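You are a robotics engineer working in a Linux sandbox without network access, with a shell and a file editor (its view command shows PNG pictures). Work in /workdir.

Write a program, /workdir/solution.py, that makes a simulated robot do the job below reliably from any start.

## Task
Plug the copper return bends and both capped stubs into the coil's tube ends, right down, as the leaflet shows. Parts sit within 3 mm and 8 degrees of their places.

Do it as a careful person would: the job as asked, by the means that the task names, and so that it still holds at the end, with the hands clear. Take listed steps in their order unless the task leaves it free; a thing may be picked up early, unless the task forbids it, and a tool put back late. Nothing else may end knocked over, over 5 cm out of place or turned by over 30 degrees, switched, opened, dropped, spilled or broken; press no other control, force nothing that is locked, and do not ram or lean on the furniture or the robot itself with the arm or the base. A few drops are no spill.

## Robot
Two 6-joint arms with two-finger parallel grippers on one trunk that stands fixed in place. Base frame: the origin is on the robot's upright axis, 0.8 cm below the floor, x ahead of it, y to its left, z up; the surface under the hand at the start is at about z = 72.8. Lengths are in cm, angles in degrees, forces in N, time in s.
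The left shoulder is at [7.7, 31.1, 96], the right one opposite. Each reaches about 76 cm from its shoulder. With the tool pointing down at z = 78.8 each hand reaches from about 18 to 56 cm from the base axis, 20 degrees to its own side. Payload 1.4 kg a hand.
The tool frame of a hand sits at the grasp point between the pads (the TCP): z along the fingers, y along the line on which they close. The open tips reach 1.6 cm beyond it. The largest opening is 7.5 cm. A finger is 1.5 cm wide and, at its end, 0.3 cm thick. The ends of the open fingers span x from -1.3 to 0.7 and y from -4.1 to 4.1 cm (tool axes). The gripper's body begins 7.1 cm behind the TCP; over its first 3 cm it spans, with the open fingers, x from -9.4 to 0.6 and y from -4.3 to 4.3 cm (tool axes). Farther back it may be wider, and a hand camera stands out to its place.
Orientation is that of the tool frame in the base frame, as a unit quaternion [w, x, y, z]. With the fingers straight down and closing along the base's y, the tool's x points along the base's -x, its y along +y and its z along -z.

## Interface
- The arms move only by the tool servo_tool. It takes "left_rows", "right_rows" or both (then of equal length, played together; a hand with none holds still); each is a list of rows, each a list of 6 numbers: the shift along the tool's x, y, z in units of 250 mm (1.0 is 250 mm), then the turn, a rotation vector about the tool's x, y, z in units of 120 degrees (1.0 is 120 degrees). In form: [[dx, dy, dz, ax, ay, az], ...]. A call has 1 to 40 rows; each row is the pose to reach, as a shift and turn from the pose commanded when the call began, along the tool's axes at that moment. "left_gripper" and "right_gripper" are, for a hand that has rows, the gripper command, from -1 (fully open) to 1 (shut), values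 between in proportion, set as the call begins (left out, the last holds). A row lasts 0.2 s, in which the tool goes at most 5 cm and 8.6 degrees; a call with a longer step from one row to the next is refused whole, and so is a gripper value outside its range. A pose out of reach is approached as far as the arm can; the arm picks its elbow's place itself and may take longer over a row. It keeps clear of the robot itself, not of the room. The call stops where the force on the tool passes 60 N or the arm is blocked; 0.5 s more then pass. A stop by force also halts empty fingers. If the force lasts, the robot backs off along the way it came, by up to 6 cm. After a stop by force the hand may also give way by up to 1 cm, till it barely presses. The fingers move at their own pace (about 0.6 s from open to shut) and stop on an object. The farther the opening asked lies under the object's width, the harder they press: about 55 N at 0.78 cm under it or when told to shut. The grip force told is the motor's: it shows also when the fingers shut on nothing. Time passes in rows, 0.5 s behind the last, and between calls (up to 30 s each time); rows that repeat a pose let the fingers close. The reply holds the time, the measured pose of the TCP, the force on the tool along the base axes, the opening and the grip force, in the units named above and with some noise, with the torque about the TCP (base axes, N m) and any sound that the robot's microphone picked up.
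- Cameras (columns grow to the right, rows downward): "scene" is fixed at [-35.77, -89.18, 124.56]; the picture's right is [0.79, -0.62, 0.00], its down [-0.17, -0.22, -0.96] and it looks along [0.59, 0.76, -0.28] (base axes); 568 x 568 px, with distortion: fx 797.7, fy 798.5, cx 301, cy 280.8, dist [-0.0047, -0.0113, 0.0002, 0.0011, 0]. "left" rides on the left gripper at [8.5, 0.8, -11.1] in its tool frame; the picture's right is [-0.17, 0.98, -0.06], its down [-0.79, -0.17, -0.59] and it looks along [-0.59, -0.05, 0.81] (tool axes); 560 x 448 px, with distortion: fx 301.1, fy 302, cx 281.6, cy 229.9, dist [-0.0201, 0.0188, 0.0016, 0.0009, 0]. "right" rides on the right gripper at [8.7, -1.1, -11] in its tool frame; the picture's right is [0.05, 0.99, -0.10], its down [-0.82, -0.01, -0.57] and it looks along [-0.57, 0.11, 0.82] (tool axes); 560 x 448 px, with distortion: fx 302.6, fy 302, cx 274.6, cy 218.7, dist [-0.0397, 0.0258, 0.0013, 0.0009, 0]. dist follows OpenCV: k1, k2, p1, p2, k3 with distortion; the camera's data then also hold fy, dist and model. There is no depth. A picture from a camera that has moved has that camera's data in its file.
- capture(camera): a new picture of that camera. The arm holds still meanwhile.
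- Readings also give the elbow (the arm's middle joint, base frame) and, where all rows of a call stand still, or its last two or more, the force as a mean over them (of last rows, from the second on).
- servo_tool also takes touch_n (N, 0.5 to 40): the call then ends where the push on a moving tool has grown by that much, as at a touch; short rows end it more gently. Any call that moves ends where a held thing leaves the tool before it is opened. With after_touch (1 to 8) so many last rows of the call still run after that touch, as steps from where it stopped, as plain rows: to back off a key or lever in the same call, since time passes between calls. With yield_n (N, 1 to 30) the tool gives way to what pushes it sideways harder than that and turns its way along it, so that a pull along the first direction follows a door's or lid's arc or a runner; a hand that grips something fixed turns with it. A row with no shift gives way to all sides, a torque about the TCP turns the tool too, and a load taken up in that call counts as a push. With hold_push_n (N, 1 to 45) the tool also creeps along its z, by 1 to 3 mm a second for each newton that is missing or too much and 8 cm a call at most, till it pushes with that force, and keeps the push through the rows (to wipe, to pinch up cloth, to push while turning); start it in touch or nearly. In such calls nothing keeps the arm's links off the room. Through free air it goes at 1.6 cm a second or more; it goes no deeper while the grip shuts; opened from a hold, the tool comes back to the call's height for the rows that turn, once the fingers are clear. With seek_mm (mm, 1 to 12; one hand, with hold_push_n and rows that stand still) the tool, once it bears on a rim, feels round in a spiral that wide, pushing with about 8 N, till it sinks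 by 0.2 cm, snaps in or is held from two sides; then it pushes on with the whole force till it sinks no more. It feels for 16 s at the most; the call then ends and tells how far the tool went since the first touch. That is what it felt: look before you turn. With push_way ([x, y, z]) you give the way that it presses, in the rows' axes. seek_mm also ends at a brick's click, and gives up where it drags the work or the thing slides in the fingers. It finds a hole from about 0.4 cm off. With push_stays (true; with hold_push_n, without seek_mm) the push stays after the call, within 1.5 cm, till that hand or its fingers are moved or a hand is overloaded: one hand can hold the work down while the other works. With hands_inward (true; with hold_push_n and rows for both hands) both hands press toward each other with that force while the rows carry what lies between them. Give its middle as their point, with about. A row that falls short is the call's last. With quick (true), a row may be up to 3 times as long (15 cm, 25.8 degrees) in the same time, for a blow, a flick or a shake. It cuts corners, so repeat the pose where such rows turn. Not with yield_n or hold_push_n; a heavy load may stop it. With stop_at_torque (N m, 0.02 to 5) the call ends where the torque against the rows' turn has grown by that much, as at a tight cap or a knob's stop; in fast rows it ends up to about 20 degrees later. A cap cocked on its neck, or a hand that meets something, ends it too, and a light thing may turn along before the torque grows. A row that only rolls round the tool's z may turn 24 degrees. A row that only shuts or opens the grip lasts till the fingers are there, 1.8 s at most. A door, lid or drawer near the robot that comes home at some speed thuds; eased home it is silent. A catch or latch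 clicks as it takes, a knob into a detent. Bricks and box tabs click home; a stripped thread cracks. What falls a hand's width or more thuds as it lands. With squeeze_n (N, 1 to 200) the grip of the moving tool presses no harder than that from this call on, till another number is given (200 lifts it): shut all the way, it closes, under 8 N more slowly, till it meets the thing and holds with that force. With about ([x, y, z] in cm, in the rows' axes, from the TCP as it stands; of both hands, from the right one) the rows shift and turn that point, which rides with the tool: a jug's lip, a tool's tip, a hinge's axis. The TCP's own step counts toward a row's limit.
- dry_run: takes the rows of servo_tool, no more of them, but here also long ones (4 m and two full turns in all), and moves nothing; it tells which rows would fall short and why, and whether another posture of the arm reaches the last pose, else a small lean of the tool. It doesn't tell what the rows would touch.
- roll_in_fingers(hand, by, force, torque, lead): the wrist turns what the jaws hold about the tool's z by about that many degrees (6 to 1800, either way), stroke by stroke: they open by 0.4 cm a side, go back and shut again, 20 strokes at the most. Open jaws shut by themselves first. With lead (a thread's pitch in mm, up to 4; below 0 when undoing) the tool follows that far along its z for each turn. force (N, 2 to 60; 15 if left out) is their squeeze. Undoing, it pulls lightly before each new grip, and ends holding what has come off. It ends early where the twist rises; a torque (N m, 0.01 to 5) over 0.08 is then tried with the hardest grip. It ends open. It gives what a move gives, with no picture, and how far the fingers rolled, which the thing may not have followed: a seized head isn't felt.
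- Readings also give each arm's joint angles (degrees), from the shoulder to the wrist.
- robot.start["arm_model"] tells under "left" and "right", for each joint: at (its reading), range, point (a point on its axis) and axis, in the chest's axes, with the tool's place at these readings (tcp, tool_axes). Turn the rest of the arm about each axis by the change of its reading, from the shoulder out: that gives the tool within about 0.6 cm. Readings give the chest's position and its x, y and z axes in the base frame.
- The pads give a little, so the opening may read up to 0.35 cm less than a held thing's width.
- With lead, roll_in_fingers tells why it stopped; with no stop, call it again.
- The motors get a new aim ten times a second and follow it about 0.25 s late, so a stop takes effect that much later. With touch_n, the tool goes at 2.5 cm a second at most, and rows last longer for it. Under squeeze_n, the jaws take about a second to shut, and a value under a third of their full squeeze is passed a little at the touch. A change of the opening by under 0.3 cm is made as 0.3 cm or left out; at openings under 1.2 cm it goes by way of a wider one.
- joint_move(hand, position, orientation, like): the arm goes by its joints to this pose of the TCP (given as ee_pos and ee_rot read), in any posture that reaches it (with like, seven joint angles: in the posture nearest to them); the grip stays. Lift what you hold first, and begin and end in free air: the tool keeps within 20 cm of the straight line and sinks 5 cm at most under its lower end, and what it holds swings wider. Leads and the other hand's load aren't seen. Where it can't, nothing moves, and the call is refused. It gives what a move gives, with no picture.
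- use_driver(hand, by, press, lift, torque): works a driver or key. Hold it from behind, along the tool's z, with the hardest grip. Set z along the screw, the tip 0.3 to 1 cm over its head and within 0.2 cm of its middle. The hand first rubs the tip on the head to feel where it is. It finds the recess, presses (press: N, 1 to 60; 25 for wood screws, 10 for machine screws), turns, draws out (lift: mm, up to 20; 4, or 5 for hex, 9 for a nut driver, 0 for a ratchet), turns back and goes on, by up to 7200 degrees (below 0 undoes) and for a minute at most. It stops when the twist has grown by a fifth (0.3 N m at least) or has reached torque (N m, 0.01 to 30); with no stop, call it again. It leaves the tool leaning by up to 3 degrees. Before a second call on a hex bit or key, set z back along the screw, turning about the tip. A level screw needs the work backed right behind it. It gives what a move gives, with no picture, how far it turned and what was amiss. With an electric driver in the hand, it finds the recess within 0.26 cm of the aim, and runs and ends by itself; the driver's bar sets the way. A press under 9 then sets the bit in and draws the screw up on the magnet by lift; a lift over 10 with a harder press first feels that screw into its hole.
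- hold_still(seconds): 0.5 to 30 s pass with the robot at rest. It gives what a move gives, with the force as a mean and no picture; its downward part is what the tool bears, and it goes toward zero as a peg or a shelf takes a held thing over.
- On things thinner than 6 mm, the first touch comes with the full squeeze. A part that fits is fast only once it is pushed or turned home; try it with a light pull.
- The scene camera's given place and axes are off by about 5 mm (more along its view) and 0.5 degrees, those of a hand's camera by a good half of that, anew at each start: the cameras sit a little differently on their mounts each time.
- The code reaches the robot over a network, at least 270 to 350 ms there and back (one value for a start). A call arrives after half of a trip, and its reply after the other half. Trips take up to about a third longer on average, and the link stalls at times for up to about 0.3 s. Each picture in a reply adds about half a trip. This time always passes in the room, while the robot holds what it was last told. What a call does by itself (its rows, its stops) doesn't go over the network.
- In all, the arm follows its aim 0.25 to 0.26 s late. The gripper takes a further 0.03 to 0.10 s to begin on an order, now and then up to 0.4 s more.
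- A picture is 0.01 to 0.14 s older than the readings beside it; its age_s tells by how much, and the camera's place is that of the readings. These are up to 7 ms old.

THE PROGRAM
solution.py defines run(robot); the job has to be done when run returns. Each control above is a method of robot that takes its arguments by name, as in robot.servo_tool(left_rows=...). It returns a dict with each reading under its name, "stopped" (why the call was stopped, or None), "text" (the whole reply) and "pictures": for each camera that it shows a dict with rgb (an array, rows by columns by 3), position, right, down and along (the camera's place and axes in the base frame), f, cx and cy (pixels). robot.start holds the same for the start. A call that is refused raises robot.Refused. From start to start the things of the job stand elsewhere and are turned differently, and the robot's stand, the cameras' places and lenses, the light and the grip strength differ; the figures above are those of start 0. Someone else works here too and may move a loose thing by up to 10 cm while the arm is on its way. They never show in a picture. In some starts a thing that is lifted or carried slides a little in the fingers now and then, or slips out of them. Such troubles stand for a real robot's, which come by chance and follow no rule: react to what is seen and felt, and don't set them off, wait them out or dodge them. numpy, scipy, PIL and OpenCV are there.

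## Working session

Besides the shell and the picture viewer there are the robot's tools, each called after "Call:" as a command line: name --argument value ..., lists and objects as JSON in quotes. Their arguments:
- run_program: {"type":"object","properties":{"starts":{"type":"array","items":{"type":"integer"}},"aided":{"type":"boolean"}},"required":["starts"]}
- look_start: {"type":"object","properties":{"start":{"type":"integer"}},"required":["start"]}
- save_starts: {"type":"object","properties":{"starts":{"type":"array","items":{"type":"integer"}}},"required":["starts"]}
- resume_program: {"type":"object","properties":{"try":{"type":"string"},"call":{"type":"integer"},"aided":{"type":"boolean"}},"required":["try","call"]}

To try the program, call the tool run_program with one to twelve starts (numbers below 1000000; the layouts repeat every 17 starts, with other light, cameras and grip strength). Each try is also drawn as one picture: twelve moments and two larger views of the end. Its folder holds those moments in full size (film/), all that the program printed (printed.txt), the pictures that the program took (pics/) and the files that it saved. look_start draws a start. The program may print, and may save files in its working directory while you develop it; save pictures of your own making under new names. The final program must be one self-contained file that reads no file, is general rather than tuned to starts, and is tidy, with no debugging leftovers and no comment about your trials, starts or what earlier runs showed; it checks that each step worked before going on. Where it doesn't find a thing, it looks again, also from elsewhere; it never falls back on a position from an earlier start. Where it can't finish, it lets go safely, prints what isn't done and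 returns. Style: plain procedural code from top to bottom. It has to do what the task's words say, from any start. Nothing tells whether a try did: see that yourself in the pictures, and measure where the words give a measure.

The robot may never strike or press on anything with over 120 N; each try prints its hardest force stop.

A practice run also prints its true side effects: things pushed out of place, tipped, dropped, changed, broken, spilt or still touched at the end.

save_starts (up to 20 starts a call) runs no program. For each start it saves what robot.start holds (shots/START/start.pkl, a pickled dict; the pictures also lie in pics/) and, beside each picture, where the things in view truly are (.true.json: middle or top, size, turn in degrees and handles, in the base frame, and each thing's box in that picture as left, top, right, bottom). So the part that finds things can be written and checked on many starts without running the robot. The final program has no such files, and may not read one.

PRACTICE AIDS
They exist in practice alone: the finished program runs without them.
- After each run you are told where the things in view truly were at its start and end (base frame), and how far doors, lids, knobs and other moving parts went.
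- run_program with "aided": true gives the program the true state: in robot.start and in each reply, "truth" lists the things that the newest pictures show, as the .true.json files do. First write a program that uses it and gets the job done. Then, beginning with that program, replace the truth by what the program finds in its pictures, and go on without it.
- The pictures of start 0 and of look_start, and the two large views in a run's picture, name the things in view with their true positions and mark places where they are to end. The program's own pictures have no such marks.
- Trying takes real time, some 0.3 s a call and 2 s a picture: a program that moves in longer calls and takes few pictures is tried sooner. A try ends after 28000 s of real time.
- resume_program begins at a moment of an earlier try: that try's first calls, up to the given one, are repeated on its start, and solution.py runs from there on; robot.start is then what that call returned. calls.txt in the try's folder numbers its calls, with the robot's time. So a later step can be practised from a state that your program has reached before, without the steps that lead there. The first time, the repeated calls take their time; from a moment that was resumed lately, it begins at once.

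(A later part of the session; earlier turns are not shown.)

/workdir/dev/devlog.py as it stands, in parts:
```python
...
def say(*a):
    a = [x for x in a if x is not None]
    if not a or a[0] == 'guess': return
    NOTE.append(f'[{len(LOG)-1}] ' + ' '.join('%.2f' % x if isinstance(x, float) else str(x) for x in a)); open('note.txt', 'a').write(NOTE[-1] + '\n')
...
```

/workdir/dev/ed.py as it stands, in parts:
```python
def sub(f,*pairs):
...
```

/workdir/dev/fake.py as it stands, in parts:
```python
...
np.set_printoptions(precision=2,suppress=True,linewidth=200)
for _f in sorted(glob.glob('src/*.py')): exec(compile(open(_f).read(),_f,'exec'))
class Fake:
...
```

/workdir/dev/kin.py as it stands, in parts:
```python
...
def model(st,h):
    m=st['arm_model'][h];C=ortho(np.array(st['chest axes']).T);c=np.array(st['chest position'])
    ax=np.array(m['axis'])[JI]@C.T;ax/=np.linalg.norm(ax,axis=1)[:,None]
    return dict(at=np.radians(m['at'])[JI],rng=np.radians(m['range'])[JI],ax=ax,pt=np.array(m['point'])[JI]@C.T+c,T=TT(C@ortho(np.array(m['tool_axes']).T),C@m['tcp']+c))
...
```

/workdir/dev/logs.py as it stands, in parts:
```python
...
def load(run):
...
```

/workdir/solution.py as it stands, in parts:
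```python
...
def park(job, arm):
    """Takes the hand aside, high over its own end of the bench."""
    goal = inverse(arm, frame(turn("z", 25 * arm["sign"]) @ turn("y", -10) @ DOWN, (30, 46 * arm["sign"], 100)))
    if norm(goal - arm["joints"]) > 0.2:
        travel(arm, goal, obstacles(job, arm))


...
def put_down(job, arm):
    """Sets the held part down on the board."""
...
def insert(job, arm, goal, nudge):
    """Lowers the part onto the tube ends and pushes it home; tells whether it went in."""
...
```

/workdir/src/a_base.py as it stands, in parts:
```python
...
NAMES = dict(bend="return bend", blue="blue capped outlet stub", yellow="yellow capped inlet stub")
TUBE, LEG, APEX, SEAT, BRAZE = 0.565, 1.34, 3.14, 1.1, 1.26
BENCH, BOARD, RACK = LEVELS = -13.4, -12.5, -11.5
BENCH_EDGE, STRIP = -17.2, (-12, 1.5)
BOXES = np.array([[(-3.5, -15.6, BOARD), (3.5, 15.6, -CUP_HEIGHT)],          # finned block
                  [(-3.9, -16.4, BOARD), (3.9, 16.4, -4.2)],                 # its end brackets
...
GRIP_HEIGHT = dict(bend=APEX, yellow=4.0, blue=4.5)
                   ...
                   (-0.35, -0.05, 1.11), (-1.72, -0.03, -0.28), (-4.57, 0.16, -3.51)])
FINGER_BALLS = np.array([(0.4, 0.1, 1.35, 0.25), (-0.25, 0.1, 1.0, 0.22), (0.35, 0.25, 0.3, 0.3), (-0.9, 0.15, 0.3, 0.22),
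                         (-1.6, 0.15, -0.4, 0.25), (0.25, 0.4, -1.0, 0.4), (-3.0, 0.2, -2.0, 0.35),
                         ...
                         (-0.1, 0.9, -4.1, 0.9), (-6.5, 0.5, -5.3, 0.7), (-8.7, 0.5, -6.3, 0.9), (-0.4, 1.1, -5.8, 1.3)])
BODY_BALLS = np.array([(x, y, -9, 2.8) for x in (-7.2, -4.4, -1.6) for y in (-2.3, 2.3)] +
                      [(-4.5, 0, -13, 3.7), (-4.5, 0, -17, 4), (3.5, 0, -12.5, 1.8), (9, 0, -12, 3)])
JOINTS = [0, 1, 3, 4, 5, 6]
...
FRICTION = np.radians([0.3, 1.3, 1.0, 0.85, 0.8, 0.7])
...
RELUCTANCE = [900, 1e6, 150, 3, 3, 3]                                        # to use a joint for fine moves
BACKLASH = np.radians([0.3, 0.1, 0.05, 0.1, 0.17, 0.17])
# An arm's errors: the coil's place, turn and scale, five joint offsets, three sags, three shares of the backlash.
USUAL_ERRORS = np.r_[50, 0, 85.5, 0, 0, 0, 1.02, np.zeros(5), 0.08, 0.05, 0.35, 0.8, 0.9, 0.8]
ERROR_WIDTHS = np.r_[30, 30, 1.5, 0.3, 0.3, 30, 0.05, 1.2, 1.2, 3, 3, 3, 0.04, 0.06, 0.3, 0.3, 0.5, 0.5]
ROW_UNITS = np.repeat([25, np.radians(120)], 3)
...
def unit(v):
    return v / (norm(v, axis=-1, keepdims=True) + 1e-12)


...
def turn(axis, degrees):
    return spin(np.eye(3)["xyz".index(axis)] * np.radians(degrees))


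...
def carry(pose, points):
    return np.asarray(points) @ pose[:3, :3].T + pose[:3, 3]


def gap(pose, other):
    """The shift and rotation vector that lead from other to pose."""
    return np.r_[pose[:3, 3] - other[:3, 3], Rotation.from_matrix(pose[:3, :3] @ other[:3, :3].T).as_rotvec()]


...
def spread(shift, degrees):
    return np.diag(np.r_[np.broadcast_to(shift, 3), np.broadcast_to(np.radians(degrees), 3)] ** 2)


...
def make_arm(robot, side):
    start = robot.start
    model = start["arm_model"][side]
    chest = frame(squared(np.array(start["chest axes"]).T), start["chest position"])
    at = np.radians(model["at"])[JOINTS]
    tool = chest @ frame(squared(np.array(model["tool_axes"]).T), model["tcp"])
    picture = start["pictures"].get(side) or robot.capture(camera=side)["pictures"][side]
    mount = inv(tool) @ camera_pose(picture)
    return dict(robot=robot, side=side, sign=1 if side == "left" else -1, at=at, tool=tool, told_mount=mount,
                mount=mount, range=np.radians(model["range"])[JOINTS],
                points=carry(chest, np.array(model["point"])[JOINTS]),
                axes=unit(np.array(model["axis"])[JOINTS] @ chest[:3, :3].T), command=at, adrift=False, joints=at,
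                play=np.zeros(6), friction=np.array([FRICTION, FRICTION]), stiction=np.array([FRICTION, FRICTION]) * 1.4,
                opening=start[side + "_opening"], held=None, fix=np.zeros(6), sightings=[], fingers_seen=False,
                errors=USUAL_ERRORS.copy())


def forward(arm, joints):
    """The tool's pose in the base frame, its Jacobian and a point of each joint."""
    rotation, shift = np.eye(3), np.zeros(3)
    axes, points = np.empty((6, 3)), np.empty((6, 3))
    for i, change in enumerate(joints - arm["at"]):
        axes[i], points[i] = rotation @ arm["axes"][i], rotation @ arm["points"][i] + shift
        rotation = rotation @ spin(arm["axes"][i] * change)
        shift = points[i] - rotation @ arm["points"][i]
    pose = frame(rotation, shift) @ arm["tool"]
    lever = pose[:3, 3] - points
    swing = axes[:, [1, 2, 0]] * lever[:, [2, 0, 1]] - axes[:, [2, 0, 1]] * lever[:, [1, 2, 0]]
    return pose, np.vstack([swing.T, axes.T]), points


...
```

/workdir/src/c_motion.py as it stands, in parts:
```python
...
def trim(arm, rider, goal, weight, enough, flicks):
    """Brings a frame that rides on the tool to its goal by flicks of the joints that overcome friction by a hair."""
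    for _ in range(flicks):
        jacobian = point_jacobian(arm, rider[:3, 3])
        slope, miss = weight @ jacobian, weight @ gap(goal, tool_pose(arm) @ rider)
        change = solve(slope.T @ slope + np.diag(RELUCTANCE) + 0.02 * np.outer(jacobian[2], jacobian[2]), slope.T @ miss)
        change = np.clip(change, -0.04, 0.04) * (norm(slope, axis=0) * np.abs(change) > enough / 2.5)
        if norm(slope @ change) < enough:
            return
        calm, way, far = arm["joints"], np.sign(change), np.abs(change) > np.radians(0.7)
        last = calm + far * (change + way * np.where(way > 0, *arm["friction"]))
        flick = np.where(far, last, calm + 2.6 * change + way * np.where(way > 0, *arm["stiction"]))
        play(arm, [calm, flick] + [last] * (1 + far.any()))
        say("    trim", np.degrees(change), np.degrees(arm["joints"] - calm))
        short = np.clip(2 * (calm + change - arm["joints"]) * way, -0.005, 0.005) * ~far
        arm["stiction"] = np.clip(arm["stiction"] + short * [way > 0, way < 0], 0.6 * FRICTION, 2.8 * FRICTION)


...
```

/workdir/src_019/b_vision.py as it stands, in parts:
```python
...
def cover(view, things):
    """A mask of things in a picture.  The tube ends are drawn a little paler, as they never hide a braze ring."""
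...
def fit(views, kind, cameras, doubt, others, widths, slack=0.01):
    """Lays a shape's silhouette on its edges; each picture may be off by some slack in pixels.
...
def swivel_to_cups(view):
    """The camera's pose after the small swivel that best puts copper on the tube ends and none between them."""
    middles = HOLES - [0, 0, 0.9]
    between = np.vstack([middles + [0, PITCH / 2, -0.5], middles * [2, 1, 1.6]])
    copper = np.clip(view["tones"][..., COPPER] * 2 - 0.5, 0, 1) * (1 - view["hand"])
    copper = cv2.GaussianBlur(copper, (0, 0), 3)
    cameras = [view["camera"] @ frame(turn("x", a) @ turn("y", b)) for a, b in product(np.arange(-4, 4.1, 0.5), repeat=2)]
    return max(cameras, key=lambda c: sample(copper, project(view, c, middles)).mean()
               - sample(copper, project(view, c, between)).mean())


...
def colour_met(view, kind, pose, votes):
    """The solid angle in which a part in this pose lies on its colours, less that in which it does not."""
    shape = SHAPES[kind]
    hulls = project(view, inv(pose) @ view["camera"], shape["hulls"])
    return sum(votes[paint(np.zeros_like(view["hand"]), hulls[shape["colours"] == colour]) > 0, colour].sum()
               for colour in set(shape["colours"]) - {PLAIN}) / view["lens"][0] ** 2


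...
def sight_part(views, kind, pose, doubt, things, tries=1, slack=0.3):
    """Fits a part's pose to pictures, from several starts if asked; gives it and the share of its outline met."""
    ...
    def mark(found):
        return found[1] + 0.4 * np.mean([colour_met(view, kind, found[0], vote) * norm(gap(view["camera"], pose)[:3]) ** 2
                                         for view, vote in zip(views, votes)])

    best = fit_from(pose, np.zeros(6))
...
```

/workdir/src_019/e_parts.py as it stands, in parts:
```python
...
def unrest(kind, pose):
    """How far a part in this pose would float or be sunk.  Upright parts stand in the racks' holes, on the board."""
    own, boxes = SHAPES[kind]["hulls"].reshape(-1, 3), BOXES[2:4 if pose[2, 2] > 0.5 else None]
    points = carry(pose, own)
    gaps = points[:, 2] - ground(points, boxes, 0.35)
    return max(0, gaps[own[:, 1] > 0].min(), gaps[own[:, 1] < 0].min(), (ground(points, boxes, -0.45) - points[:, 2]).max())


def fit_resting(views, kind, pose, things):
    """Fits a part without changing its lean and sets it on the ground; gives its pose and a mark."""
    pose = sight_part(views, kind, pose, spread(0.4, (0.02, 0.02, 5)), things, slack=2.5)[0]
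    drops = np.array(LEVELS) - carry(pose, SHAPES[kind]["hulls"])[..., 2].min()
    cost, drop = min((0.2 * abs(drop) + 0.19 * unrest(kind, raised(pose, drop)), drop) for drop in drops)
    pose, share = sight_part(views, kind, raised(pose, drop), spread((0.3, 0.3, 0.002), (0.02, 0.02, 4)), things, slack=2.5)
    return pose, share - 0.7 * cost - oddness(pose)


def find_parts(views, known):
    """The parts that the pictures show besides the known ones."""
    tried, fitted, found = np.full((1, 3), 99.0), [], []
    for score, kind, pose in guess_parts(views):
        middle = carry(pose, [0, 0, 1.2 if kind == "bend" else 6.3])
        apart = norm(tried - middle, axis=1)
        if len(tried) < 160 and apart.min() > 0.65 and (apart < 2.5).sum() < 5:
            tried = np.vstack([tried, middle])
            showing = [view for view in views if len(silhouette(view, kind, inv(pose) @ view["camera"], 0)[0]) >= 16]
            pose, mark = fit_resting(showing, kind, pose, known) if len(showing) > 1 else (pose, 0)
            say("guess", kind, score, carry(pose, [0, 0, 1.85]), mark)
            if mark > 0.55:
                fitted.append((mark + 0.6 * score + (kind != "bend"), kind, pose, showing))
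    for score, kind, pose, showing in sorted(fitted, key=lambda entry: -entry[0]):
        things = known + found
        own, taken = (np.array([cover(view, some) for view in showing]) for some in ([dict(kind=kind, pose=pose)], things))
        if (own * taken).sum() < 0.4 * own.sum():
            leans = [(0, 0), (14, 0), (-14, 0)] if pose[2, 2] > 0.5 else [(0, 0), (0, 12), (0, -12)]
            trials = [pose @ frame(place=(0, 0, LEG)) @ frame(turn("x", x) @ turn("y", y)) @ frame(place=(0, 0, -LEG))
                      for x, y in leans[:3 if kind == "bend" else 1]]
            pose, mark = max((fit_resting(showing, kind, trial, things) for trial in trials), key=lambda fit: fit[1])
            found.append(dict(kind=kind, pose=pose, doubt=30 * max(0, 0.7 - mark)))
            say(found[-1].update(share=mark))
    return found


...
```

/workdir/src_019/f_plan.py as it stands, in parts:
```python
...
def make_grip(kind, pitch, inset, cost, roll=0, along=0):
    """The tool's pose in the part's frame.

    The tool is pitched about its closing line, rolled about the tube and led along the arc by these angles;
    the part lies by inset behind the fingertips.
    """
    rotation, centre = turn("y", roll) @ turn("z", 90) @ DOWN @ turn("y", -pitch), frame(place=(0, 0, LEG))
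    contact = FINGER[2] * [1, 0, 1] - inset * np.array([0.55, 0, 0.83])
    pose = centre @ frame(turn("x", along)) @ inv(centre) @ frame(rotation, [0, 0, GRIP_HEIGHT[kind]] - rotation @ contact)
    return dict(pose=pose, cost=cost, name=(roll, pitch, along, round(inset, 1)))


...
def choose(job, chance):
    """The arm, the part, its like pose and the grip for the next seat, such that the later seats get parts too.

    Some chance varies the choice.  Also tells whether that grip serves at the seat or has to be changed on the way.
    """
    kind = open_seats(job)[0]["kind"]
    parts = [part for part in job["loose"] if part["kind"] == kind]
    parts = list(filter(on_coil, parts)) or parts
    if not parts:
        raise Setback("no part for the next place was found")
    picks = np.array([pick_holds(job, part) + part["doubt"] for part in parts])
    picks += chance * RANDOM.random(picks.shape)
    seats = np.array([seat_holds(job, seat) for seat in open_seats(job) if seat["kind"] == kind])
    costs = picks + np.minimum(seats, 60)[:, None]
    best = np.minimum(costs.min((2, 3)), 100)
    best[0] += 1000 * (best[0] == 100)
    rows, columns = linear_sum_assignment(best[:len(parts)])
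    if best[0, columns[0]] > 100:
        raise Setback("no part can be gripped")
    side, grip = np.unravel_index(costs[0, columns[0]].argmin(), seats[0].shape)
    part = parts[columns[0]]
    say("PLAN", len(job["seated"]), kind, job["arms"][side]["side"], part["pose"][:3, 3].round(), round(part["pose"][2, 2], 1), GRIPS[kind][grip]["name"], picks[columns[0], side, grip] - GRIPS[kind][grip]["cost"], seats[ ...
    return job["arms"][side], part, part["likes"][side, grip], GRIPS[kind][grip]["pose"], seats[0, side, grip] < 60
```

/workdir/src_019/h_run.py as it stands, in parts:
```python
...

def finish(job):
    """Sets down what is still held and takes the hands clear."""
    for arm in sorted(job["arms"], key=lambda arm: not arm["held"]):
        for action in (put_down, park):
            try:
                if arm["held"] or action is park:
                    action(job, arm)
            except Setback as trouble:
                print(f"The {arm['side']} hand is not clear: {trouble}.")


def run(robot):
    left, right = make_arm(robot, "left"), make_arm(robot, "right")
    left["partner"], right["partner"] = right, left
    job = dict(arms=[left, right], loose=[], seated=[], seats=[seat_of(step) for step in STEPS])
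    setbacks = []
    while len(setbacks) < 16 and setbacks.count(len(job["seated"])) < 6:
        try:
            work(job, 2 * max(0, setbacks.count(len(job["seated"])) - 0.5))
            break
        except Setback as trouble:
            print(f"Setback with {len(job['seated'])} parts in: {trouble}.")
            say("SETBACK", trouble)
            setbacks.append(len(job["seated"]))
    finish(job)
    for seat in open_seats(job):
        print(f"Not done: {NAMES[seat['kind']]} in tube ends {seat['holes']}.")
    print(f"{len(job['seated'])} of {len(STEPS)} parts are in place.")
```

```bash
cd /workdir && cat > /tmp/e.py <<'EOF'
import sys,re,glob; sys.path.insert(0,'/workdir/dev')
from ed import sub
sub('a_base.py',
(('FINGER_BALLS = np.array(', 'BODY_BALLS ='), '''FINGER_BALLS = np.array([(0.4, 0.1, 1.35, 0.25), (-0.25, 0.1, 1.0, 0.22), (0.35, 0.25, 0.3, 0.3),     # x, y, z, radius
                         (-0.9, 0.15, 0.3, 0.22), (-1.6, 0.15, -0.4, 0.25), (0.25, 0.4, -1.0, 0.4),
                         (-3.0, 0.2, -2.0, 0.35), (-1.2, 0.35, -1.7, 0.4), (0.1, 0.6, -2.5, 0.6),
                         (-4.5, 0.3, -3.8, 0.5), (-2.3, 0.7, -4.0, 0.8), (-0.1, 0.9, -4.1, 0.9),
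                         (-6.5, 0.5, -5.3, 0.7), (-8.7, 0.5, -6.3, 0.9), (-0.4, 1.1, -5.8, 1.3)])
'''),
('''# An arm's errors: the coil's place, turn and scale, five joint offsets, three sags, three shares of the backlash.
''', '''# An arm's errors: the coil's place, turn and scale, five joint offsets, three sags, three shares of the backlash.
# They are fitted to pictures before any work; the place given here only points the first look straight ahead.
'''),
('''BENCH_EDGE, STRIP = -17.2, (-12, 1.5)
''', '''BENCH_EDGE, STRIP = -17.2, (-12, 1.5)                                        # in x; parts are carried over the strip
'''),
('''TUBE, LEG, APEX, SEAT, BRAZE = 0.565, 1.34, 3.14, 1.1, 1.26
BENCH, BOARD, RACK = LEVELS = -13.4, -12.5, -11.5
''', '''TUBE, SEAT = 0.565, 1.1                                                      # a part's radius; how deep it goes in
BRAZE, LEG, APEX = 1.26, 1.34, 3.14                                          # heights on a bend: ring, arc, arc's top
BENCH, BOARD, RACK = LEVELS = -13.4, -12.5, -11.5                            # heights of the tops
'''),
(('''    return dict(robot=robot, side=side,''', '\n\ndef forward'), '''    friction = np.array([FRICTION, FRICTION])
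    return dict(robot=robot, side=side, sign=1 if side == "left" else -1, at=at, tool=tool,
                points=carry(chest, np.array(model["point"])[JOINTS]), range=np.radians(model["range"])[JOINTS],
                axes=unit(np.array(model["axis"])[JOINTS] @ chest[:3, :3].T),
                told_mount=mount, mount=mount, fingers_seen=False, friction=friction, stiction=1.4 * friction,
                command=at, adrift=False, joints=at, play=np.zeros(6), opening=start[side + "_opening"], held=None,
                sightings=[], errors=USUAL_ERRORS.copy(), fix=np.zeros(6))
'''))
sub('b_vision.py',
('''    cameras = [view["camera"] @ frame(turn("x", a) @ turn("y", b)) for a, b in product(np.arange(-4, 4.1, 0.5), repeat=2)]
''', '''    swivels = product(np.arange(-4, 4.1, 0.5), repeat=2)
    cameras = [view["camera"] @ frame(turn("x", a) @ turn("y", b)) for a, b in swivels]
'''),
('''        return found[1] + 0.4 * np.mean([colour_met(view, kind, found[0], vote) * norm(gap(view["camera"], pose)[:3]) ** 2
                                         for view, vote in zip(views, votes)])
''', '''        areas = [colour_met(view, kind, found[0], vote) * norm(gap(view["camera"], pose)[:3]) ** 2
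                 for view, vote in zip(views, votes)]
        return found[1] + 0.4 * np.mean(areas)
'''))
sub('c_motion.py',
('''        change = solve(slope.T @ slope + np.diag(RELUCTANCE) + 0.02 * np.outer(jacobian[2], jacobian[2]), slope.T @ miss)
''', '''        damping = np.diag(RELUCTANCE) + 0.02 * np.outer(jacobian[2], jacobian[2])
        change = solve(slope.T @ slope + damping, slope.T @ miss)
'''))
sub('e_parts.py',
('''    return max(0, gaps[own[:, 1] > 0].min(), gaps[own[:, 1] < 0].min(), (ground(points, boxes, -0.45) - points[:, 2]).max())
''', '''    sunk = ground(points, boxes, -0.45) - points[:, 2]
    return max(0, gaps[own[:, 1] > 0].min(), gaps[own[:, 1] < 0].min(), sunk.max())
'''),
('''    pose, share = sight_part(views, kind, raised(pose, drop), spread((0.3, 0.3, 0.002), (0.02, 0.02, 4)), things, slack=2.5)
''', '''    sliding = spread((0.3, 0.3, 0.002), (0.02, 0.02, 4))
    pose, share = sight_part(views, kind, raised(pose, drop), sliding, things, slack=2.5)
'''),
('''        own, taken = (np.array([cover(view, some) for view in showing]) for some in ([dict(kind=kind, pose=pose)], things))
        if (own * taken).sum() < 0.4 * own.sum():
''', '''        own = np.array([cover(view, [dict(kind=kind, pose=pose)]) for view in showing])
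        if (own * [cover(view, things) for view in showing]).sum() < 0.4 * own.sum():
'''),
('''            pose, mark = max((fit_resting(showing, kind, trial, things) for trial in trials), key=lambda fit: fit[1])
''', '''            pose, mark = max((fit_resting(showing, kind, trial, things) for trial in trials), key=lambda pair: pair[1])
'''))
sub('f_plan.py',
('''    pose = centre @ frame(turn("x", along)) @ inv(centre) @ frame(rotation, [0, 0, GRIP_HEIGHT[kind]] - rotation @ contact)
    return dict(pose=pose, cost=cost, name=(roll, pitch, along, round(inset, 1)))
''', '''    on_top = frame(rotation, [0, 0, GRIP_HEIGHT[kind]] - rotation @ contact)
    grip = dict(pose=centre @ frame(turn("x", along)) @ inv(centre) @ on_top, cost=cost)
    say(grip.update(name=(roll, pitch, along, round(float(inset), 1))))
    return grip
'''),
('''    rows, columns = linear_sum_assignment(best[:len(parts)])
    if best[0, columns[0]] > 100:
''', '''    chosen = linear_sum_assignment(best[:len(parts)])[1][0]
    if best[0, chosen] > 100:
'''),
('''costs[0, columns[0]].argmin()''', 'costs[0, chosen].argmin()'),
('part = parts[columns[0]]', 'part = parts[chosen]'),
('picks[columns[0], side, grip]', 'picks[chosen, side, grip]'))
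sub('h_run.py',
(('def finish(job):', 'def run('), '''def finish(job):
    """Sets down what is still held and takes the hands clear."""
    for _ in range(4):
        troubles = []
        for arm in sorted(job["arms"], key=lambda arm: not arm["held"]):
            try:
                if arm["held"]:
                    put_down(job, arm)
                park(job, arm)
            except Setback as trouble:
                troubles.append(f"The {arm['side']} hand is not clear: {trouble}.")
        if not troubles:
            return
    print(*troubles)


'''),
('''        except Setback as trouble:
            print(f"Setback with''', '''        except (Setback, robot.Refused, np.linalg.LinAlgError) as trouble:
            print(f"Setback with'''))
DOC=dict(unit='Vectors scaled to length 1.',spin='The matrix of a rotation vector.',turn='The matrix of a turn about x, y or z.',
frame='A pose as a 4 by 4 matrix.',squared='The rotation nearest to a matrix.',carry="Points given in a pose's own frame, as seen from outside.",
raised='The pose, higher by so much.',backed='The pose, drawn back along its own z.',spread='The covariance of a pose from its widths in place and in angle.',
read_pose="The tool's pose in the base frame, as a reply tells it.",camera_pose="The camera's pose in the base frame, as a picture tells it.",
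make_arm="An arm's record: its build, its camera's mount, its state and what it has learned of its errors.",
to_coil="A pose in the base frame, put into the coil's frame.",to_base="A pose in the coil's frame, put into the base frame.",
tool_at="The tool's true pose at these readings of the joints.",coil_jacobian="How the tool shifts and turns with each joint, in the coil's frame.",
camera_mount="The camera's pose on the tool, in the coil's unit.",note_joints="Keeps new joint angles; the gears' play follows them and the last picture's correction fades.",
note_reply="Keeps a reply's readings; the told pose sharpens the rounded joint angles.",ring='Points on a circle and their outward directions.',
bend_shape='A return bend, standing on the origin with its legs along y.',stub_shape='A capped stub, standing on the origin.',
project='The pixels at which a camera in this pose sees the points.',paint='Fills the convex hull of each set of pixels.',finger="One finger's outline in the tool's frame.",
hand_mask="Where the arm's own hand shows in a picture.",placed_balls='Balls (x, y, z, radius) of a body that has this pose.',hand_balls="Balls that fill the hand, in the tool's frame.",
shoulder="The place of the arm's foot.",thing_balls='Balls that fill the things.',held_pose='The pose of the held part.',all_but='All loose and seated parts but this one.',
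open_seats="The seats still to be filled, in the leaflet's order.",on_coil='Whether a loose part lies up on the tube ends.',arm_balls='Balls that fill the whole arm and its load.',
glide='Takes the tool straight to a pose close by.',relax='Takes the strain off the joints.',resting='The pose of a part so turned whose lowest point is on the level 0.',
ground='The height of the ground under each point, with the boxes widened by a margin.',bend_grips='Grips on the top of a standing bend, and grips from the side for one that lies.',
seat_of="The seat that a step of the leaflet fills, with the part's pose in it.",pick_holds='The cost of taking a loose part, for each arm and grip.',
seat_holds='The cost of filling a seat after those before it, for each arm and grip.',run='Works until all parts are in; after a setback it looks round afresh and goes on.')
for f in glob.glob('/workdir/src/*.py'):
    s=open(f).read()
    s=re.sub(r'^def (\w+)\(.*\):\n(?!    """)',lambda m:m.group(0)+('    """%s"""\n'%DOC[m.group(1)] if m.group(1) in DOC else ''),s,flags=re.M)
    open(f,'w').write(s)
EOF
python3 /tmp/e.py
# say must exist before module-level use in dev builds
cat > dev/build.sh <<'EOF'
#!/bin/bash
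# build.sh [extra files]  -> dev solution ; build.sh final -> final solution
cd /workdir
if [ "$1" = final ]; then cat src/*.py | grep -v '^ *say(' > solution.py
else (echo 'def say(*a): pass'; cat src/*.py "$@" dev/devlog.py) > solution.py; fi
python3 -c "exec(open('solution.py').read())" && wc -l solution.py; rm -rf __pycache__
EOF
sed -i "s/^for _f in sorted(glob/def say(*a): pass\nfor _f in sorted(glob/" dev/fake.py
dev/build.sh final; awk 'length>120{print FILENAME": "FNR": "length": "$0}' solution.py; cp solution.py /workdir/dev/final_a.py
(OMP_NUM_THREADS=1 python3 dev/t28.py 016_start19 016_start28 & OMP_NUM_THREADS=1 python3 dev/t28.py 016_start27 016_start24; wait); dev/build.sh
```

```text
1759 solution.py
27 9 35 s [171, 1190] angles [66, 93, 104, 113, 114, 113, 42, 74, 74] far 35 x -15 [ 4 12]
24 9 34 s [170, 1164] angles [95, 98, 98, 97, 107, 100, 41, 75, 66] far 35 x -14 [ 3 12]
19 9 34 s [170, 1181] angles [92, 107, 102, 104, 107, 93, 56, 68, 70] far 36 x -14 [ 2 14]
28 9 36 s [172, 1192] angles [88, 88, 93, 82, 87, 93, 34, 54, 56] far 36 x -16 [ 6 12]
1834 solution.py
```

Call:
run_program --starts '[100,101,102,103,104,105,106,107,108]'

```text
start 100: the program ran to its end; ended at 916 s after 490 calls; force stops 0; side effects: none; picture: runs/020_start100/film.png
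truly, at the start (base frame, cm): return bend middle [35.5, 2.2, 73.9], turned -98.0 degrees; return bend middle [43.2, 14.7, 73.9], turned 83.0 degrees; return bend middle [48.0, 14.1, 73.9], turned 83.0 degrees; return bend middle [37.4, -32.5, 73.9], turned 83.0 degrees; return bend middle [41.8, -38.3, 73.9], turned 157.0 degrees; return bend middle [47.0, -33.7, 73.9], turned 83.0 degrees; yellow capped inlet stub middle [33.9, -25.0, 75.6], turned -10.0 degrees; blue capped outlet stub middle [30.3, -38.8, 74.7], turned 123.0 degrees; evaporator coil middle [47.5, -9.8, 78.5], turned -97.0 degrees; coil job board middle [42.7, -9.2, 72.1], turned -97.0 degrees; coil leaflet middle [62.4, -25.2, 84.4], turned -97.0 degrees; sponge middle [50.3, -50.9, 72.8]
truly, at the end (base frame, cm): return bend middle [48.1, -18.2, 85.6], turned -97.0 degrees; return bend middle [49.0, -10.9, 85.6], turned 83.0 degrees; return bend middle [49.9, -3.6, 85.6], turned 83.0 degrees; return bend middle [47.0, -1.3, 85.6], turned 83.0 degrees; return bend middle [46.0, -22.7, 85.6], turned -37.0 degrees; return bend middle [45.2, -16.0, 85.6], turned -97.0 degrees; return bend middle [46.1, -8.7, 85.6], turned 83.0 degrees; yellow capped inlet stub middle [47.6, 4.1, 87.3], turned -42.0 degrees; blue capped outlet stub middle [50.6, 1.9, 87.3], turned 104.0 degrees; sponge middle [50.3, -50.9, 72.8]; degreaser spray trigger middle [70.1, -55.9, 93.7], turned to -0.0 degrees (shut 0.0, open 20.0); coil leaflet middle [62.4, -25.2, 84.4], turned -97.0 degrees; wiring loom middle [58.9, 72.8, 80.6]; control box middle [41.2, 84.2, 79.9], turned 24.0 degrees
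truly, parts that move: degreaser spray trigger turns from 0 (shut) to 20 (open) degrees: -0 at the start, -0 to -0 on the way, -0 at the end; long nose pliers handle turns from 0 (shut) to 35 (open) degrees: 0 at the start, 0 to 0 on the way, 0 at the end; thermostat dial turns from -50 (shut) to 50 (open) degrees: -50 at the start, -50 to -50 on the way, -50 at the end; bench scale tare button slides from 0 (shut) to 2 (open) mm: -0 at the start, -0 to -0 on the way, -0 at the end; fresh air lever slides from 0 (shut) to 45 (open) mm: 0 at the start, 0 to 0 on the way, 0 at the end
9 of 9 parts are in place.
calls 491 real 1386 cpu 111

start 101: the program ran to its end; ended at 1151 s after 606 calls; force stops 0; side effects: none; picture: runs/020_start101/film.png
truly, at the start (base frame, cm): return bend middle [42.5, 8.1, 73.8], turned 114.0 degrees; return bend middle [50.4, 20.4, 73.8], turned 84.0 degrees; return bend middle [55.1, 19.9, 73.8], turned 84.0 degrees; return bend middle [45.4, -26.1, 73.8], turned 84.0 degrees; return bend middle [52.5, -34.3, 72.9], turned 176.0 degrees; return bend middle [54.9, -27.1, 73.8], turned 84.0 degrees; yellow capped inlet stub middle [41.9, -18.6, 75.4], turned 43.0 degrees; blue capped outlet stub middle [38.2, -23.0, 75.4], turned 20.0 degrees
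truly, at the end (base frame, cm): return bend middle [53.5, -2.6, 85.3], turned 84.0 degrees; return bend middle [54.3, 4.7, 85.3], turned 84.0 degrees; return bend middle [57.3, 2.5, 85.3], turned 84.0 degrees; return bend middle [56.5, -4.7, 85.3], turned 84.0 degrees; return bend middle [55.7, -12.0, 85.3], turned 84.0 degrees; return bend middle [52.8, -9.8, 85.3], turned -96.0 degrees; return bend middle [53.7, -16.3, 85.3], turned -36.0 degrees; yellow capped inlet stub middle [54.9, 10.1, 87.0], turned 84.0 degrees; blue capped outlet stub middle [57.8, 7.9, 87.0], turned 24.0 degrees; sponge middle [61.9, -52.8, 72.7]; degreaser spray trigger middle [74.0, -44.9, 93.6], turned to -0.0 degrees (shut 0.0, open 20.0)
truly, parts that move: degreaser spray trigger turns from 0 (shut) to 20 (open) degrees: -0 at the start, -0 to -0 on the way, -0 at the end; long nose pliers handle turns from 0 (shut) to 35 (open) degrees: -0 at the start, -0 to -0 on the way, -0 at the end; bench scale tare button slides from 0 (shut) to 2 (open) mm: -0 at the start, -0 to -0 on the way, -0 at the end
Setback with 1 parts in: the part sits badly in the fingers.
9 of 9 parts are in place.
calls 607 real 1761 cpu 177

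start 102: the program ran to its end; ended at 916 s after 511 calls; force stops 0; side effects: none; picture: runs/020_start102/film.png
truly, at the start (base frame, cm): return bend middle [34.7, 28.4, 75.5], turned 83.0 degrees; return bend middle [42.1, 32.6, 75.5], turned -10.0 degrees; return bend middle [44.1, 27.3, 75.5], turned 83.0 degrees; return bend middle [48.8, 26.8, 75.5], turned 84.0 degrees; return bend middle [29.9, -25.3, 74.7], turned -165.0 degrees; return bend middle [38.6, -18.5, 75.5], turned 83.0 degrees; return bend middle [43.3, -19.0, 75.5], turned 83.0 degrees; yellow capped inlet stub middle [29.5, -15.2, 77.2], turned 11.0 degrees; blue capped outlet stub middle [29.0, -19.5, 77.2], turned 61.0 degrees; evaporator coil middle [43.7, 4.1, 79.9], turned -97.0 degrees; coil job board middle [39.0, 4.7, 73.8], turned -97.0 degrees; coil leaflet middle [58.7, -11.3, 86.1], turned -97.0 degrees; sponge middle [44.9, -39.4, 74.5]; paint brush middle [57.5, 29.1, 73.6], turned -86.0 degrees
truly, at the end (base frame, cm): return bend middle [43.1, 12.3, 86.9], turned -97.0 degrees; return bend middle [46.0, 10.2, 86.9], turned -97.0 degrees; return bend middle [45.1, 3.1, 86.9], turned 83.0 degrees; return bend middle [42.2, 5.2, 86.9], turned 83.0 degrees; return bend middle [42.2, -8.3, 86.9], turned 143.0 degrees; return bend middle [44.2, -4.0, 86.9], turned 83.0 degrees; return bend middle [41.4, -1.9, 86.9], turned 83.0 degrees; yellow capped inlet stub middle [43.7, 17.7, 88.5], turned 56.0 degrees; blue capped outlet stub middle [46.6, 15.5, 88.5], turned 102.0 degrees; sponge middle [44.9, -39.4, 74.5]; paint brush middle [57.5, 29.1, 73.6], turned -86.0 degrees; degreaser spray trigger middle [74.0, -43.6, 95.4], turned to -0.0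 degrees (shut 0.0, open 20.0); degreaser spray middle [70.8, -45.4, 86.3], turned -151.0 degrees
truly, parts that move: degreaser spray trigger turns from 0 (shut) to 20 (open) degrees: -0 at the start, -0 to -0 on the way, -0 at the end; long nose pliers handle turns from 0 (shut) to 35 (open) degrees: -0 at the start, -0 to -0 on the way, -0 at the end
9 of 9 parts are in place.
calls 512 real 1378 cpu 114

start 103: the program ran to its end; ended at 924 s after 500 calls; force stops 0; side effects: none; picture: runs/020_start103/film.png
truly, at the start (base frame, cm): return bend middle [40.6, 4.6, 74.4], turned -58.0 degrees; return bend middle [38.5, 14.8, 74.4], turned 54.0 degrees; return bend middle [48.1, 26.5, 74.4], turned 86.0 degrees; return bend middle [41.7, -27.0, 73.5], turned -2.0 degrees; return bend middle [45.1, -20.7, 74.4], turned 86.0 degrees; return bend middle [48.9, -28.3, 73.5], turned 166.0 degrees; yellow capped inlet stub middle [33.0, -20.7, 76.1], turned 67.0 degrees; blue capped outlet stub middle [32.1, -23.6, 76.1], turned 44.0 degrees; evaporator coil middle [49.0, 2.8, 78.9], turned -94.0 degrees; coil leaflet middle [64.7, -11.8, 84.9], turned -94.0 degrees; coil job board middle [44.2, 3.1, 72.6], turned -94.0 degrees; sponge middle [56.1, -45.8, 73.3]; degreaser spray trigger middle [72.4, -39.4, 94.2], turned to -0.0 degrees (shut 0.0, open 20.0)
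truly, at the end (base frame, cm): return bend middle [51.0, 9.1, 86.1], turned -94.0 degrees; return bend middle [50.5, 1.7, 86.1], turned 86.0 degrees; return bend middle [47.9, 11.1, 86.1], turned 86.0 degrees; return bend middle [47.5, 3.8, 86.1], turned 86.0 degrees; return bend middle [47.0, -3.6, 86.1], turned 86.0 degrees; return bend middle [50.0, -5.6, 86.1], turned 86.0 degrees; return bend middle [48.2, -10.1, 86.1], turned 146.0 degrees; yellow capped inlet stub middle [48.3, 16.6, 87.8], turned 109.0 degrees; blue capped outlet stub middle [51.3, 14.6, 87.8], turned 23.0 degrees; sponge middle [56.1, -45.8, 73.3]; degreaser spray trigger middle [72.4, -39.4, 94.2], turned to -0.0 degrees (shut 0.0, open 20.0)
truly, parts that move: degreaser spray trigger turns from 0 (shut) to 20 (open) degrees: -0 at the start, -0 to -0 on the way, -0 at the end; long nose pliers handle turns from 0 (shut) to 35 (open) degrees: -0 at the start, -0 to -0 on the way, -0 at the end; bench scale tare button slides from 0 (shut) to 2 (open) mm: -0 at the start, -0 to -0 on the way, -0 at the end
9 of 9 parts are in place.
calls 501 real 1402 cpu 113

start 104: the program ran to its end; ended at 1970 s after 745 calls; force stops 0; side effects: none; picture: runs/020_start104/film.png
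truly, at the start (base frame, cm): return bend middle [37.5, 26.6, 74.2], turned 95.0 degrees; return bend middle [42.2, 27.1, 74.2], turned 95.0 degrees; return bend middle [46.8, 27.5, 74.2], turned 95.0 degrees; return bend middle [51.5, 27.9, 74.2], turned 95.0 degrees; return bend middle [44.5, -23.5, 74.2], turned 24.0 degrees; return bend middle [43.4, -28.7, 73.4], turned -47.0 degrees; return bend middle [55.5, -17.7, 74.2], turned 95.0 degrees; yellow capped inlet stub middle [42.2, -11.8, 75.9], turned -92.0 degrees; blue capped outlet stub middle [39.4, -22.5, 75.9], turned 123.0 degrees
truly, at the end (base frame, cm): return bend middle [48.9, 12.7, 85.6], turned 95.0 degrees; return bend middle [45.0, 27.0, 74.9], turned 90.0 degrees; return bend middle [47.0, 27.5, 74.3], turned 95.0 degrees; return bend middle [52.1, 11.2, 85.6], turned 95.0 degrees; return bend middle [53.4, -3.0, 85.6], turned 95.0 degrees; return bend middle [49.6, 5.6, 85.6], turned 95.0 degrees; return bend middle [52.8, 4.1, 85.6], turned 95.0 degrees; yellow capped inlet stub middle [42.2, -11.8, 75.9], turned -92.0 degrees; blue capped outlet stub middle [39.4, -22.5, 75.9], turned 123.0 degrees; paint brush middle [60.8, 32.3, 72.5], turned -80.0 degrees; long screwdriver middle [58.8, 60.8, 73.1], turned -81.0 degrees; sponge middle [66.3, -42.2, 73.2]
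truly, parts that move: long nose pliers handle turns from 0 (shut) to 35 (open) degrees: -0 at the start, -0 to -0 on the way, -0 at the end; degreaser spray trigger turns from 0 (shut) to 20 (open) degrees: -0 at the start, -0 to -0 on the way, -0 at the end
Setback with 0 parts in: the part slipped out of the fingers.
Setback with 5 parts in: no part for the next place was found.
Setback with 5 parts in: a part is not where it was seen.
Setback with 5 parts in: no part for the next place was found.
Setback with 5 parts in: no part for the next place was found.
Setback with 5 parts in: no part for the next place was found.
Setback with 5 parts in: no part for the next place was found.
Not done: return bend in tube ends (5, 6).
Not done: return bend in tube ends (7, 15).
Not done: blue capped outlet stub in tube ends (8,).
Not done: yellow capped inlet stub in tube ends (0,).
5 of 9 parts are in place.
calls 746 real 2739 cpu 863

start 105: the program ran to its end; ended at 1349 s after 628 calls; force stops 0; side effects: none; picture: runs/020_start105/film.png
truly, at the start (base frame, cm): return bend middle [29.7, 30.7, 75.5], turned 12.0 degrees; return bend middle [34.9, 36.8, 75.5], turned 96.0 degrees; return bend middle [39.7, 37.3, 75.5], turned 96.0 degrees; return bend middle [44.0, 43.9, 74.0], turned -35.0 degrees; return bend middle [40.6, -17.9, 73.3], turned -1.0 degrees; return bend middle [44.5, -9.5, 75.5], turned 96.0 degrees; return bend middle [49.3, -9.0, 75.5], turned 96.0 degrees; yellow capped inlet stub middle [32.4, -3.5, 77.2], turned -48.0 degrees; blue capped outlet stub middle [34.4, -14.8, 77.2], turned -73.0 degrees; evaporator coil middle [44.5, 14.2, 80.0], turned -84.0 degrees; coil job board middle [39.7, 13.7, 73.7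], turned -84.0 degrees; coil leaflet middle [61.0, 3.7, 86.0], turned -84.0 degrees; sponge middle [55.3, -26.5, 74.4]; paint brush middle [53.7, 41.8, 73.6], turned -85.0 degrees
truly, at the end (base frame, cm): return bend middle [45.4, 20.7, 87.1], turned 96.0 degrees; return bend middle [42.0, 22.2, 87.1], turned -84.0 degrees; return bend middle [46.1, 13.4, 87.1], turned 96.0 degrees; return bend middle [45.8, 1.4, 87.1], turned 156.0 degrees; return bend middle [42.8, 14.9, 87.1], turned 96.0 degrees; return bend middle [43.5, 7.6, 87.1], turned 96.0 degrees; return bend middle [46.8, 6.1, 87.1], turned 96.0 degrees; yellow capped inlet stub middle [41.5, 27.6, 88.8], turned 11.0 degrees; blue capped outlet stub middle [44.8, 26.1, 88.8], turned 16.0 degrees; paint brush middle [53.7, 41.8, 73.6], turned -85.0 degrees; evaporator coil middle [44.4, 14.1, 80.0], turned -84.0 degrees; sponge middle [55.3, -26.5, 74.4]; wire brush middle [62.7, 39.1, 74.8], turned -84.0 degrees; coil job board middle [39.7, 13.7, 73.7], turned -84.0 degrees
truly, parts that move: long nose pliers handle turns from 0 (shut) to 35 (open) degrees: -0 at the start, -0 to -0 on the way, -0 at the end; degreaser spray trigger turns from 0 (shut) to 20 (open) degrees: -0 at the start, -0 to -0 on the way, -0 at the end
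Setback with 4 parts in: a grip missed its part.
Setback with 5 parts in: a part may not sit in its place.
Setback with 5 parts in: the part sits badly in the fingers.
9 of 9 parts are in place.
calls 629 real 1894 cpu 239

start 106: the program ran to its end; ended at 941 s after 507 calls; force stops 0; side effects: none; picture: runs/020_start106/film.png
truly, at the start (base frame, cm): return bend middle [44.7, 29.3, 74.0], turned -68.0 degrees; return bend middle [48.5, 36.0, 74.0], turned 91.0 degrees; return bend middle [53.5, 36.1, 74.0], turned 91.0 degrees; return bend middle [61.1, 36.6, 74.0], turned -87.0 degrees; return bend middle [49.5, -12.7, 74.0], turned 91.0 degrees; return bend middle [54.4, -12.6, 74.0], turned 91.0 degrees; return bend middle [60.6, -20.4, 73.1], turned 78.0 degrees; yellow capped inlet stub middle [40.3, -13.8, 74.8], turned -56.0 degrees; blue capped outlet stub middle [44.4, -17.2, 75.7], turned 164.0 degrees; evaporator coil middle [56.4, 11.8, 78.7], turned -89.0 degrees; coil job board middle [51.5, 11.7, 72.2], turned -89.0 degrees
truly, at the end (base frame, cm): return bend middle [56.7, -1.4, 86.0], turned -29.0 degrees; return bend middle [57.9, 18.5, 86.0], turned 91.0 degrees; return bend middle [54.6, 20.3, 86.0], turned 91.0 degrees; return bend middle [58.1, 10.9, 86.0], turned -89.0 degrees; return bend middle [54.7, 12.7, 86.0], turned 91.0 degrees; return bend middle [54.9, 5.2, 86.0], turned 91.0 degrees; return bend middle [58.2, 3.3, 86.0], turned 91.0 degrees; yellow capped inlet stub middle [54.5, 26.0, 87.8], turned -7.0 degrees; blue capped outlet stub middle [57.8, 24.2, 87.8], turned -157.0 degrees
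truly, parts that move: degreaser spray trigger turns from 0 (shut) to 20 (open) degrees: -0 at the start, -0 to -0 on the way, -0 at the end; long nose pliers handle turns from 0 (shut) to 35 (open) degrees: -0 at the start, -0 to -0 on the way, -0 at the end; bench scale tare button slides from 0 (shut) to 2 (open) mm: -0 at the start, -0 to -0 on the way, -0 at the end
9 of 9 parts are in place.
calls 508 real 1402 cpu 124

start 107: the program ran to its end; ended at 1639 s after 739 calls; force stops 0; side effects: none; picture: runs/020_start107/film.png
truly, at the start (base frame, cm): return bend middle [41.4, 30.1, 74.2], turned 75.0 degrees; return bend middle [45.3, 29.8, 74.2], turned -59.0 degrees; return bend middle [51.5, 39.0, 74.2], turned 94.0 degrees; return bend middle [56.2, 39.3, 74.2], turned 94.0 degrees; return bend middle [51.6, -15.1, 73.4], turned -84.0 degrees; return bend middle [55.1, -7.2, 74.2], turned 94.0 degrees; return bend middle [61.0, -14.4, 73.4], turned 137.0 degrees; yellow capped inlet stub middle [43.2, -6.7, 75.9], turned -177.0 degrees; blue capped outlet stub middle [43.6, -12.8, 75.9], turned -17.0 degrees; evaporator coil middle [55.6, 16.0, 78.6], turned -86.0 degrees; coil job board middle [50.9, 15.7, 72.5], turned -86.0 degrees
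truly, at the end (base frame, cm): return bend middle [56.7, 22.5, 85.6], turned 95.0 degrees; return bend middle [57.3, 15.2, 85.6], turned -86.0 degrees; return bend middle [54.6, 9.6, 85.6], turned 94.0 degrees; return bend middle [53.5, 24.0, 85.6], turned 95.0 degrees; return bend middle [54.1, 16.8, 85.6], turned -86.0 degrees; return bend middle [57.8, 8.1, 85.6], turned 94.0 degrees; return bend middle [56.6, 3.4, 85.6], turned 154.0 degrees; yellow capped inlet stub middle [53.1, 29.4, 87.3], turned -129.0 degrees; blue capped outlet stub middle [56.3, 27.8, 87.3], turned 39.0 degrees; paint brush middle [64.7, 43.4, 72.4], turned -85.0 degrees
truly, parts that move: degreaser spray trigger turns from 0 (shut) to 20 (open) degrees: -0 at the start, -0 to -0 on the way, -0 at the end; long nose pliers handle turns from 0 (shut) to 35 (open) degrees: 0 at the start, 0 to 0 on the way, 0 at the end
Setback with 3 parts in: the part slipped out of the fingers.
Setback with 3 parts in: the part sits badly in the fingers.
Setback with 4 parts in: a grip missed its part.
Setback with 6 parts in: a part may not sit in its place.
9 of 9 parts are in place.
calls 740 real 2273 cpu 245

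start 108: the program ran to its end; ended at 1068 s after 602 calls; force stops 0; side effects: none; picture: runs/020_start108/film.png
truly, at the start (base frame, cm): return bend middle [39.2, 16.4, 74.5], turned 85.0 degrees; return bend middle [39.7, 21.6, 74.5], turned -6.0 degrees; return bend middle [48.8, 25.8, 72.3], turned -38.0 degrees; return bend middle [54.2, 23.7, 72.3], turned 97.0 degrees; return bend middle [40.3, -32.5, 74.5], turned 85.0 degrees; return bend middle [45.2, -32.9, 74.5], turned 85.0 degrees; return bend middle [50.2, -33.3, 74.5], turned 85.0 degrees; yellow capped inlet stub middle [35.5, -29.9, 76.3], turned -106.0 degrees; blue capped outlet stub middle [33.4, -36.9, 76.3], turned -54.0 degrees; evaporator coil middle [49.6, -8.8, 79.2], turned -95.0 degrees; coil job board middle [44.7, -8.5, 72.7], turned -95.0 degrees; coil leaflet middle [65.0, -23.6, 85.0], turned -95.0 degrees
truly, at the end (base frame, cm): return bend middle [51.8, -2.4, 86.6], turned 85.0 degrees; return bend middle [48.7, -0.2, 86.6], turned -95.0 degrees; return bend middle [48.1, -7.8, 86.6], turned -95.0 degrees; return bend middle [47.4, -15.3, 86.6], turned 85.0 degrees; return bend middle [50.6, -17.5, 86.6], turned 85.0 degrees; return bend middle [48.5, -22.1, 86.6], turned -34.0 degrees; return bend middle [51.2, -9.9, 86.6], turned 85.0 degrees; yellow capped inlet stub middle [49.1, 5.4, 88.3], turned -5.0 degrees; blue capped outlet stub middle [52.2, 3.3, 88.3], turned 63.0 degrees; sponge middle [61.7, -53.5, 73.3]; wiring loom middle [57.4, 74.2, 81.2]; degreaser spray trigger middle [72.2, -55.2, 94.2], turned to -0.0 degrees (shut 0.0, open 20.0); control box middle [39.2, 84.8, 80.4], turned 26.0 degrees; fresh air lever middle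 [44.7, 87.4, 93.2], slid to 0.0 (shut 0.0, open 4.5)
truly, parts that move: degreaser spray trigger turns from 0 (shut) to 20 (open) degrees: -0 at the start, -0 to -0 on the way, -0 at the end; long nose pliers handle turns from 0 (shut) to 35 (open) degrees: -0 at the start, -0 to -0 on the way, -0 at the end; thermostat dial turns from -50 (shut) to 50 (open) degrees: -50 at the start, -50 to -50 on the way, -50 at the end; fan selector turns from -45 (shut) to 45 (open) degrees: -45 at the start, -45 to -45 on the way, -45 at the end; fresh air lever slides from 0 (shut) to 45 (open) mm: 0 at the start, 0 to 0 on the way, 0 at the end
9 of 9 parts are in place.
calls 603 real 1657 cpu 136
```

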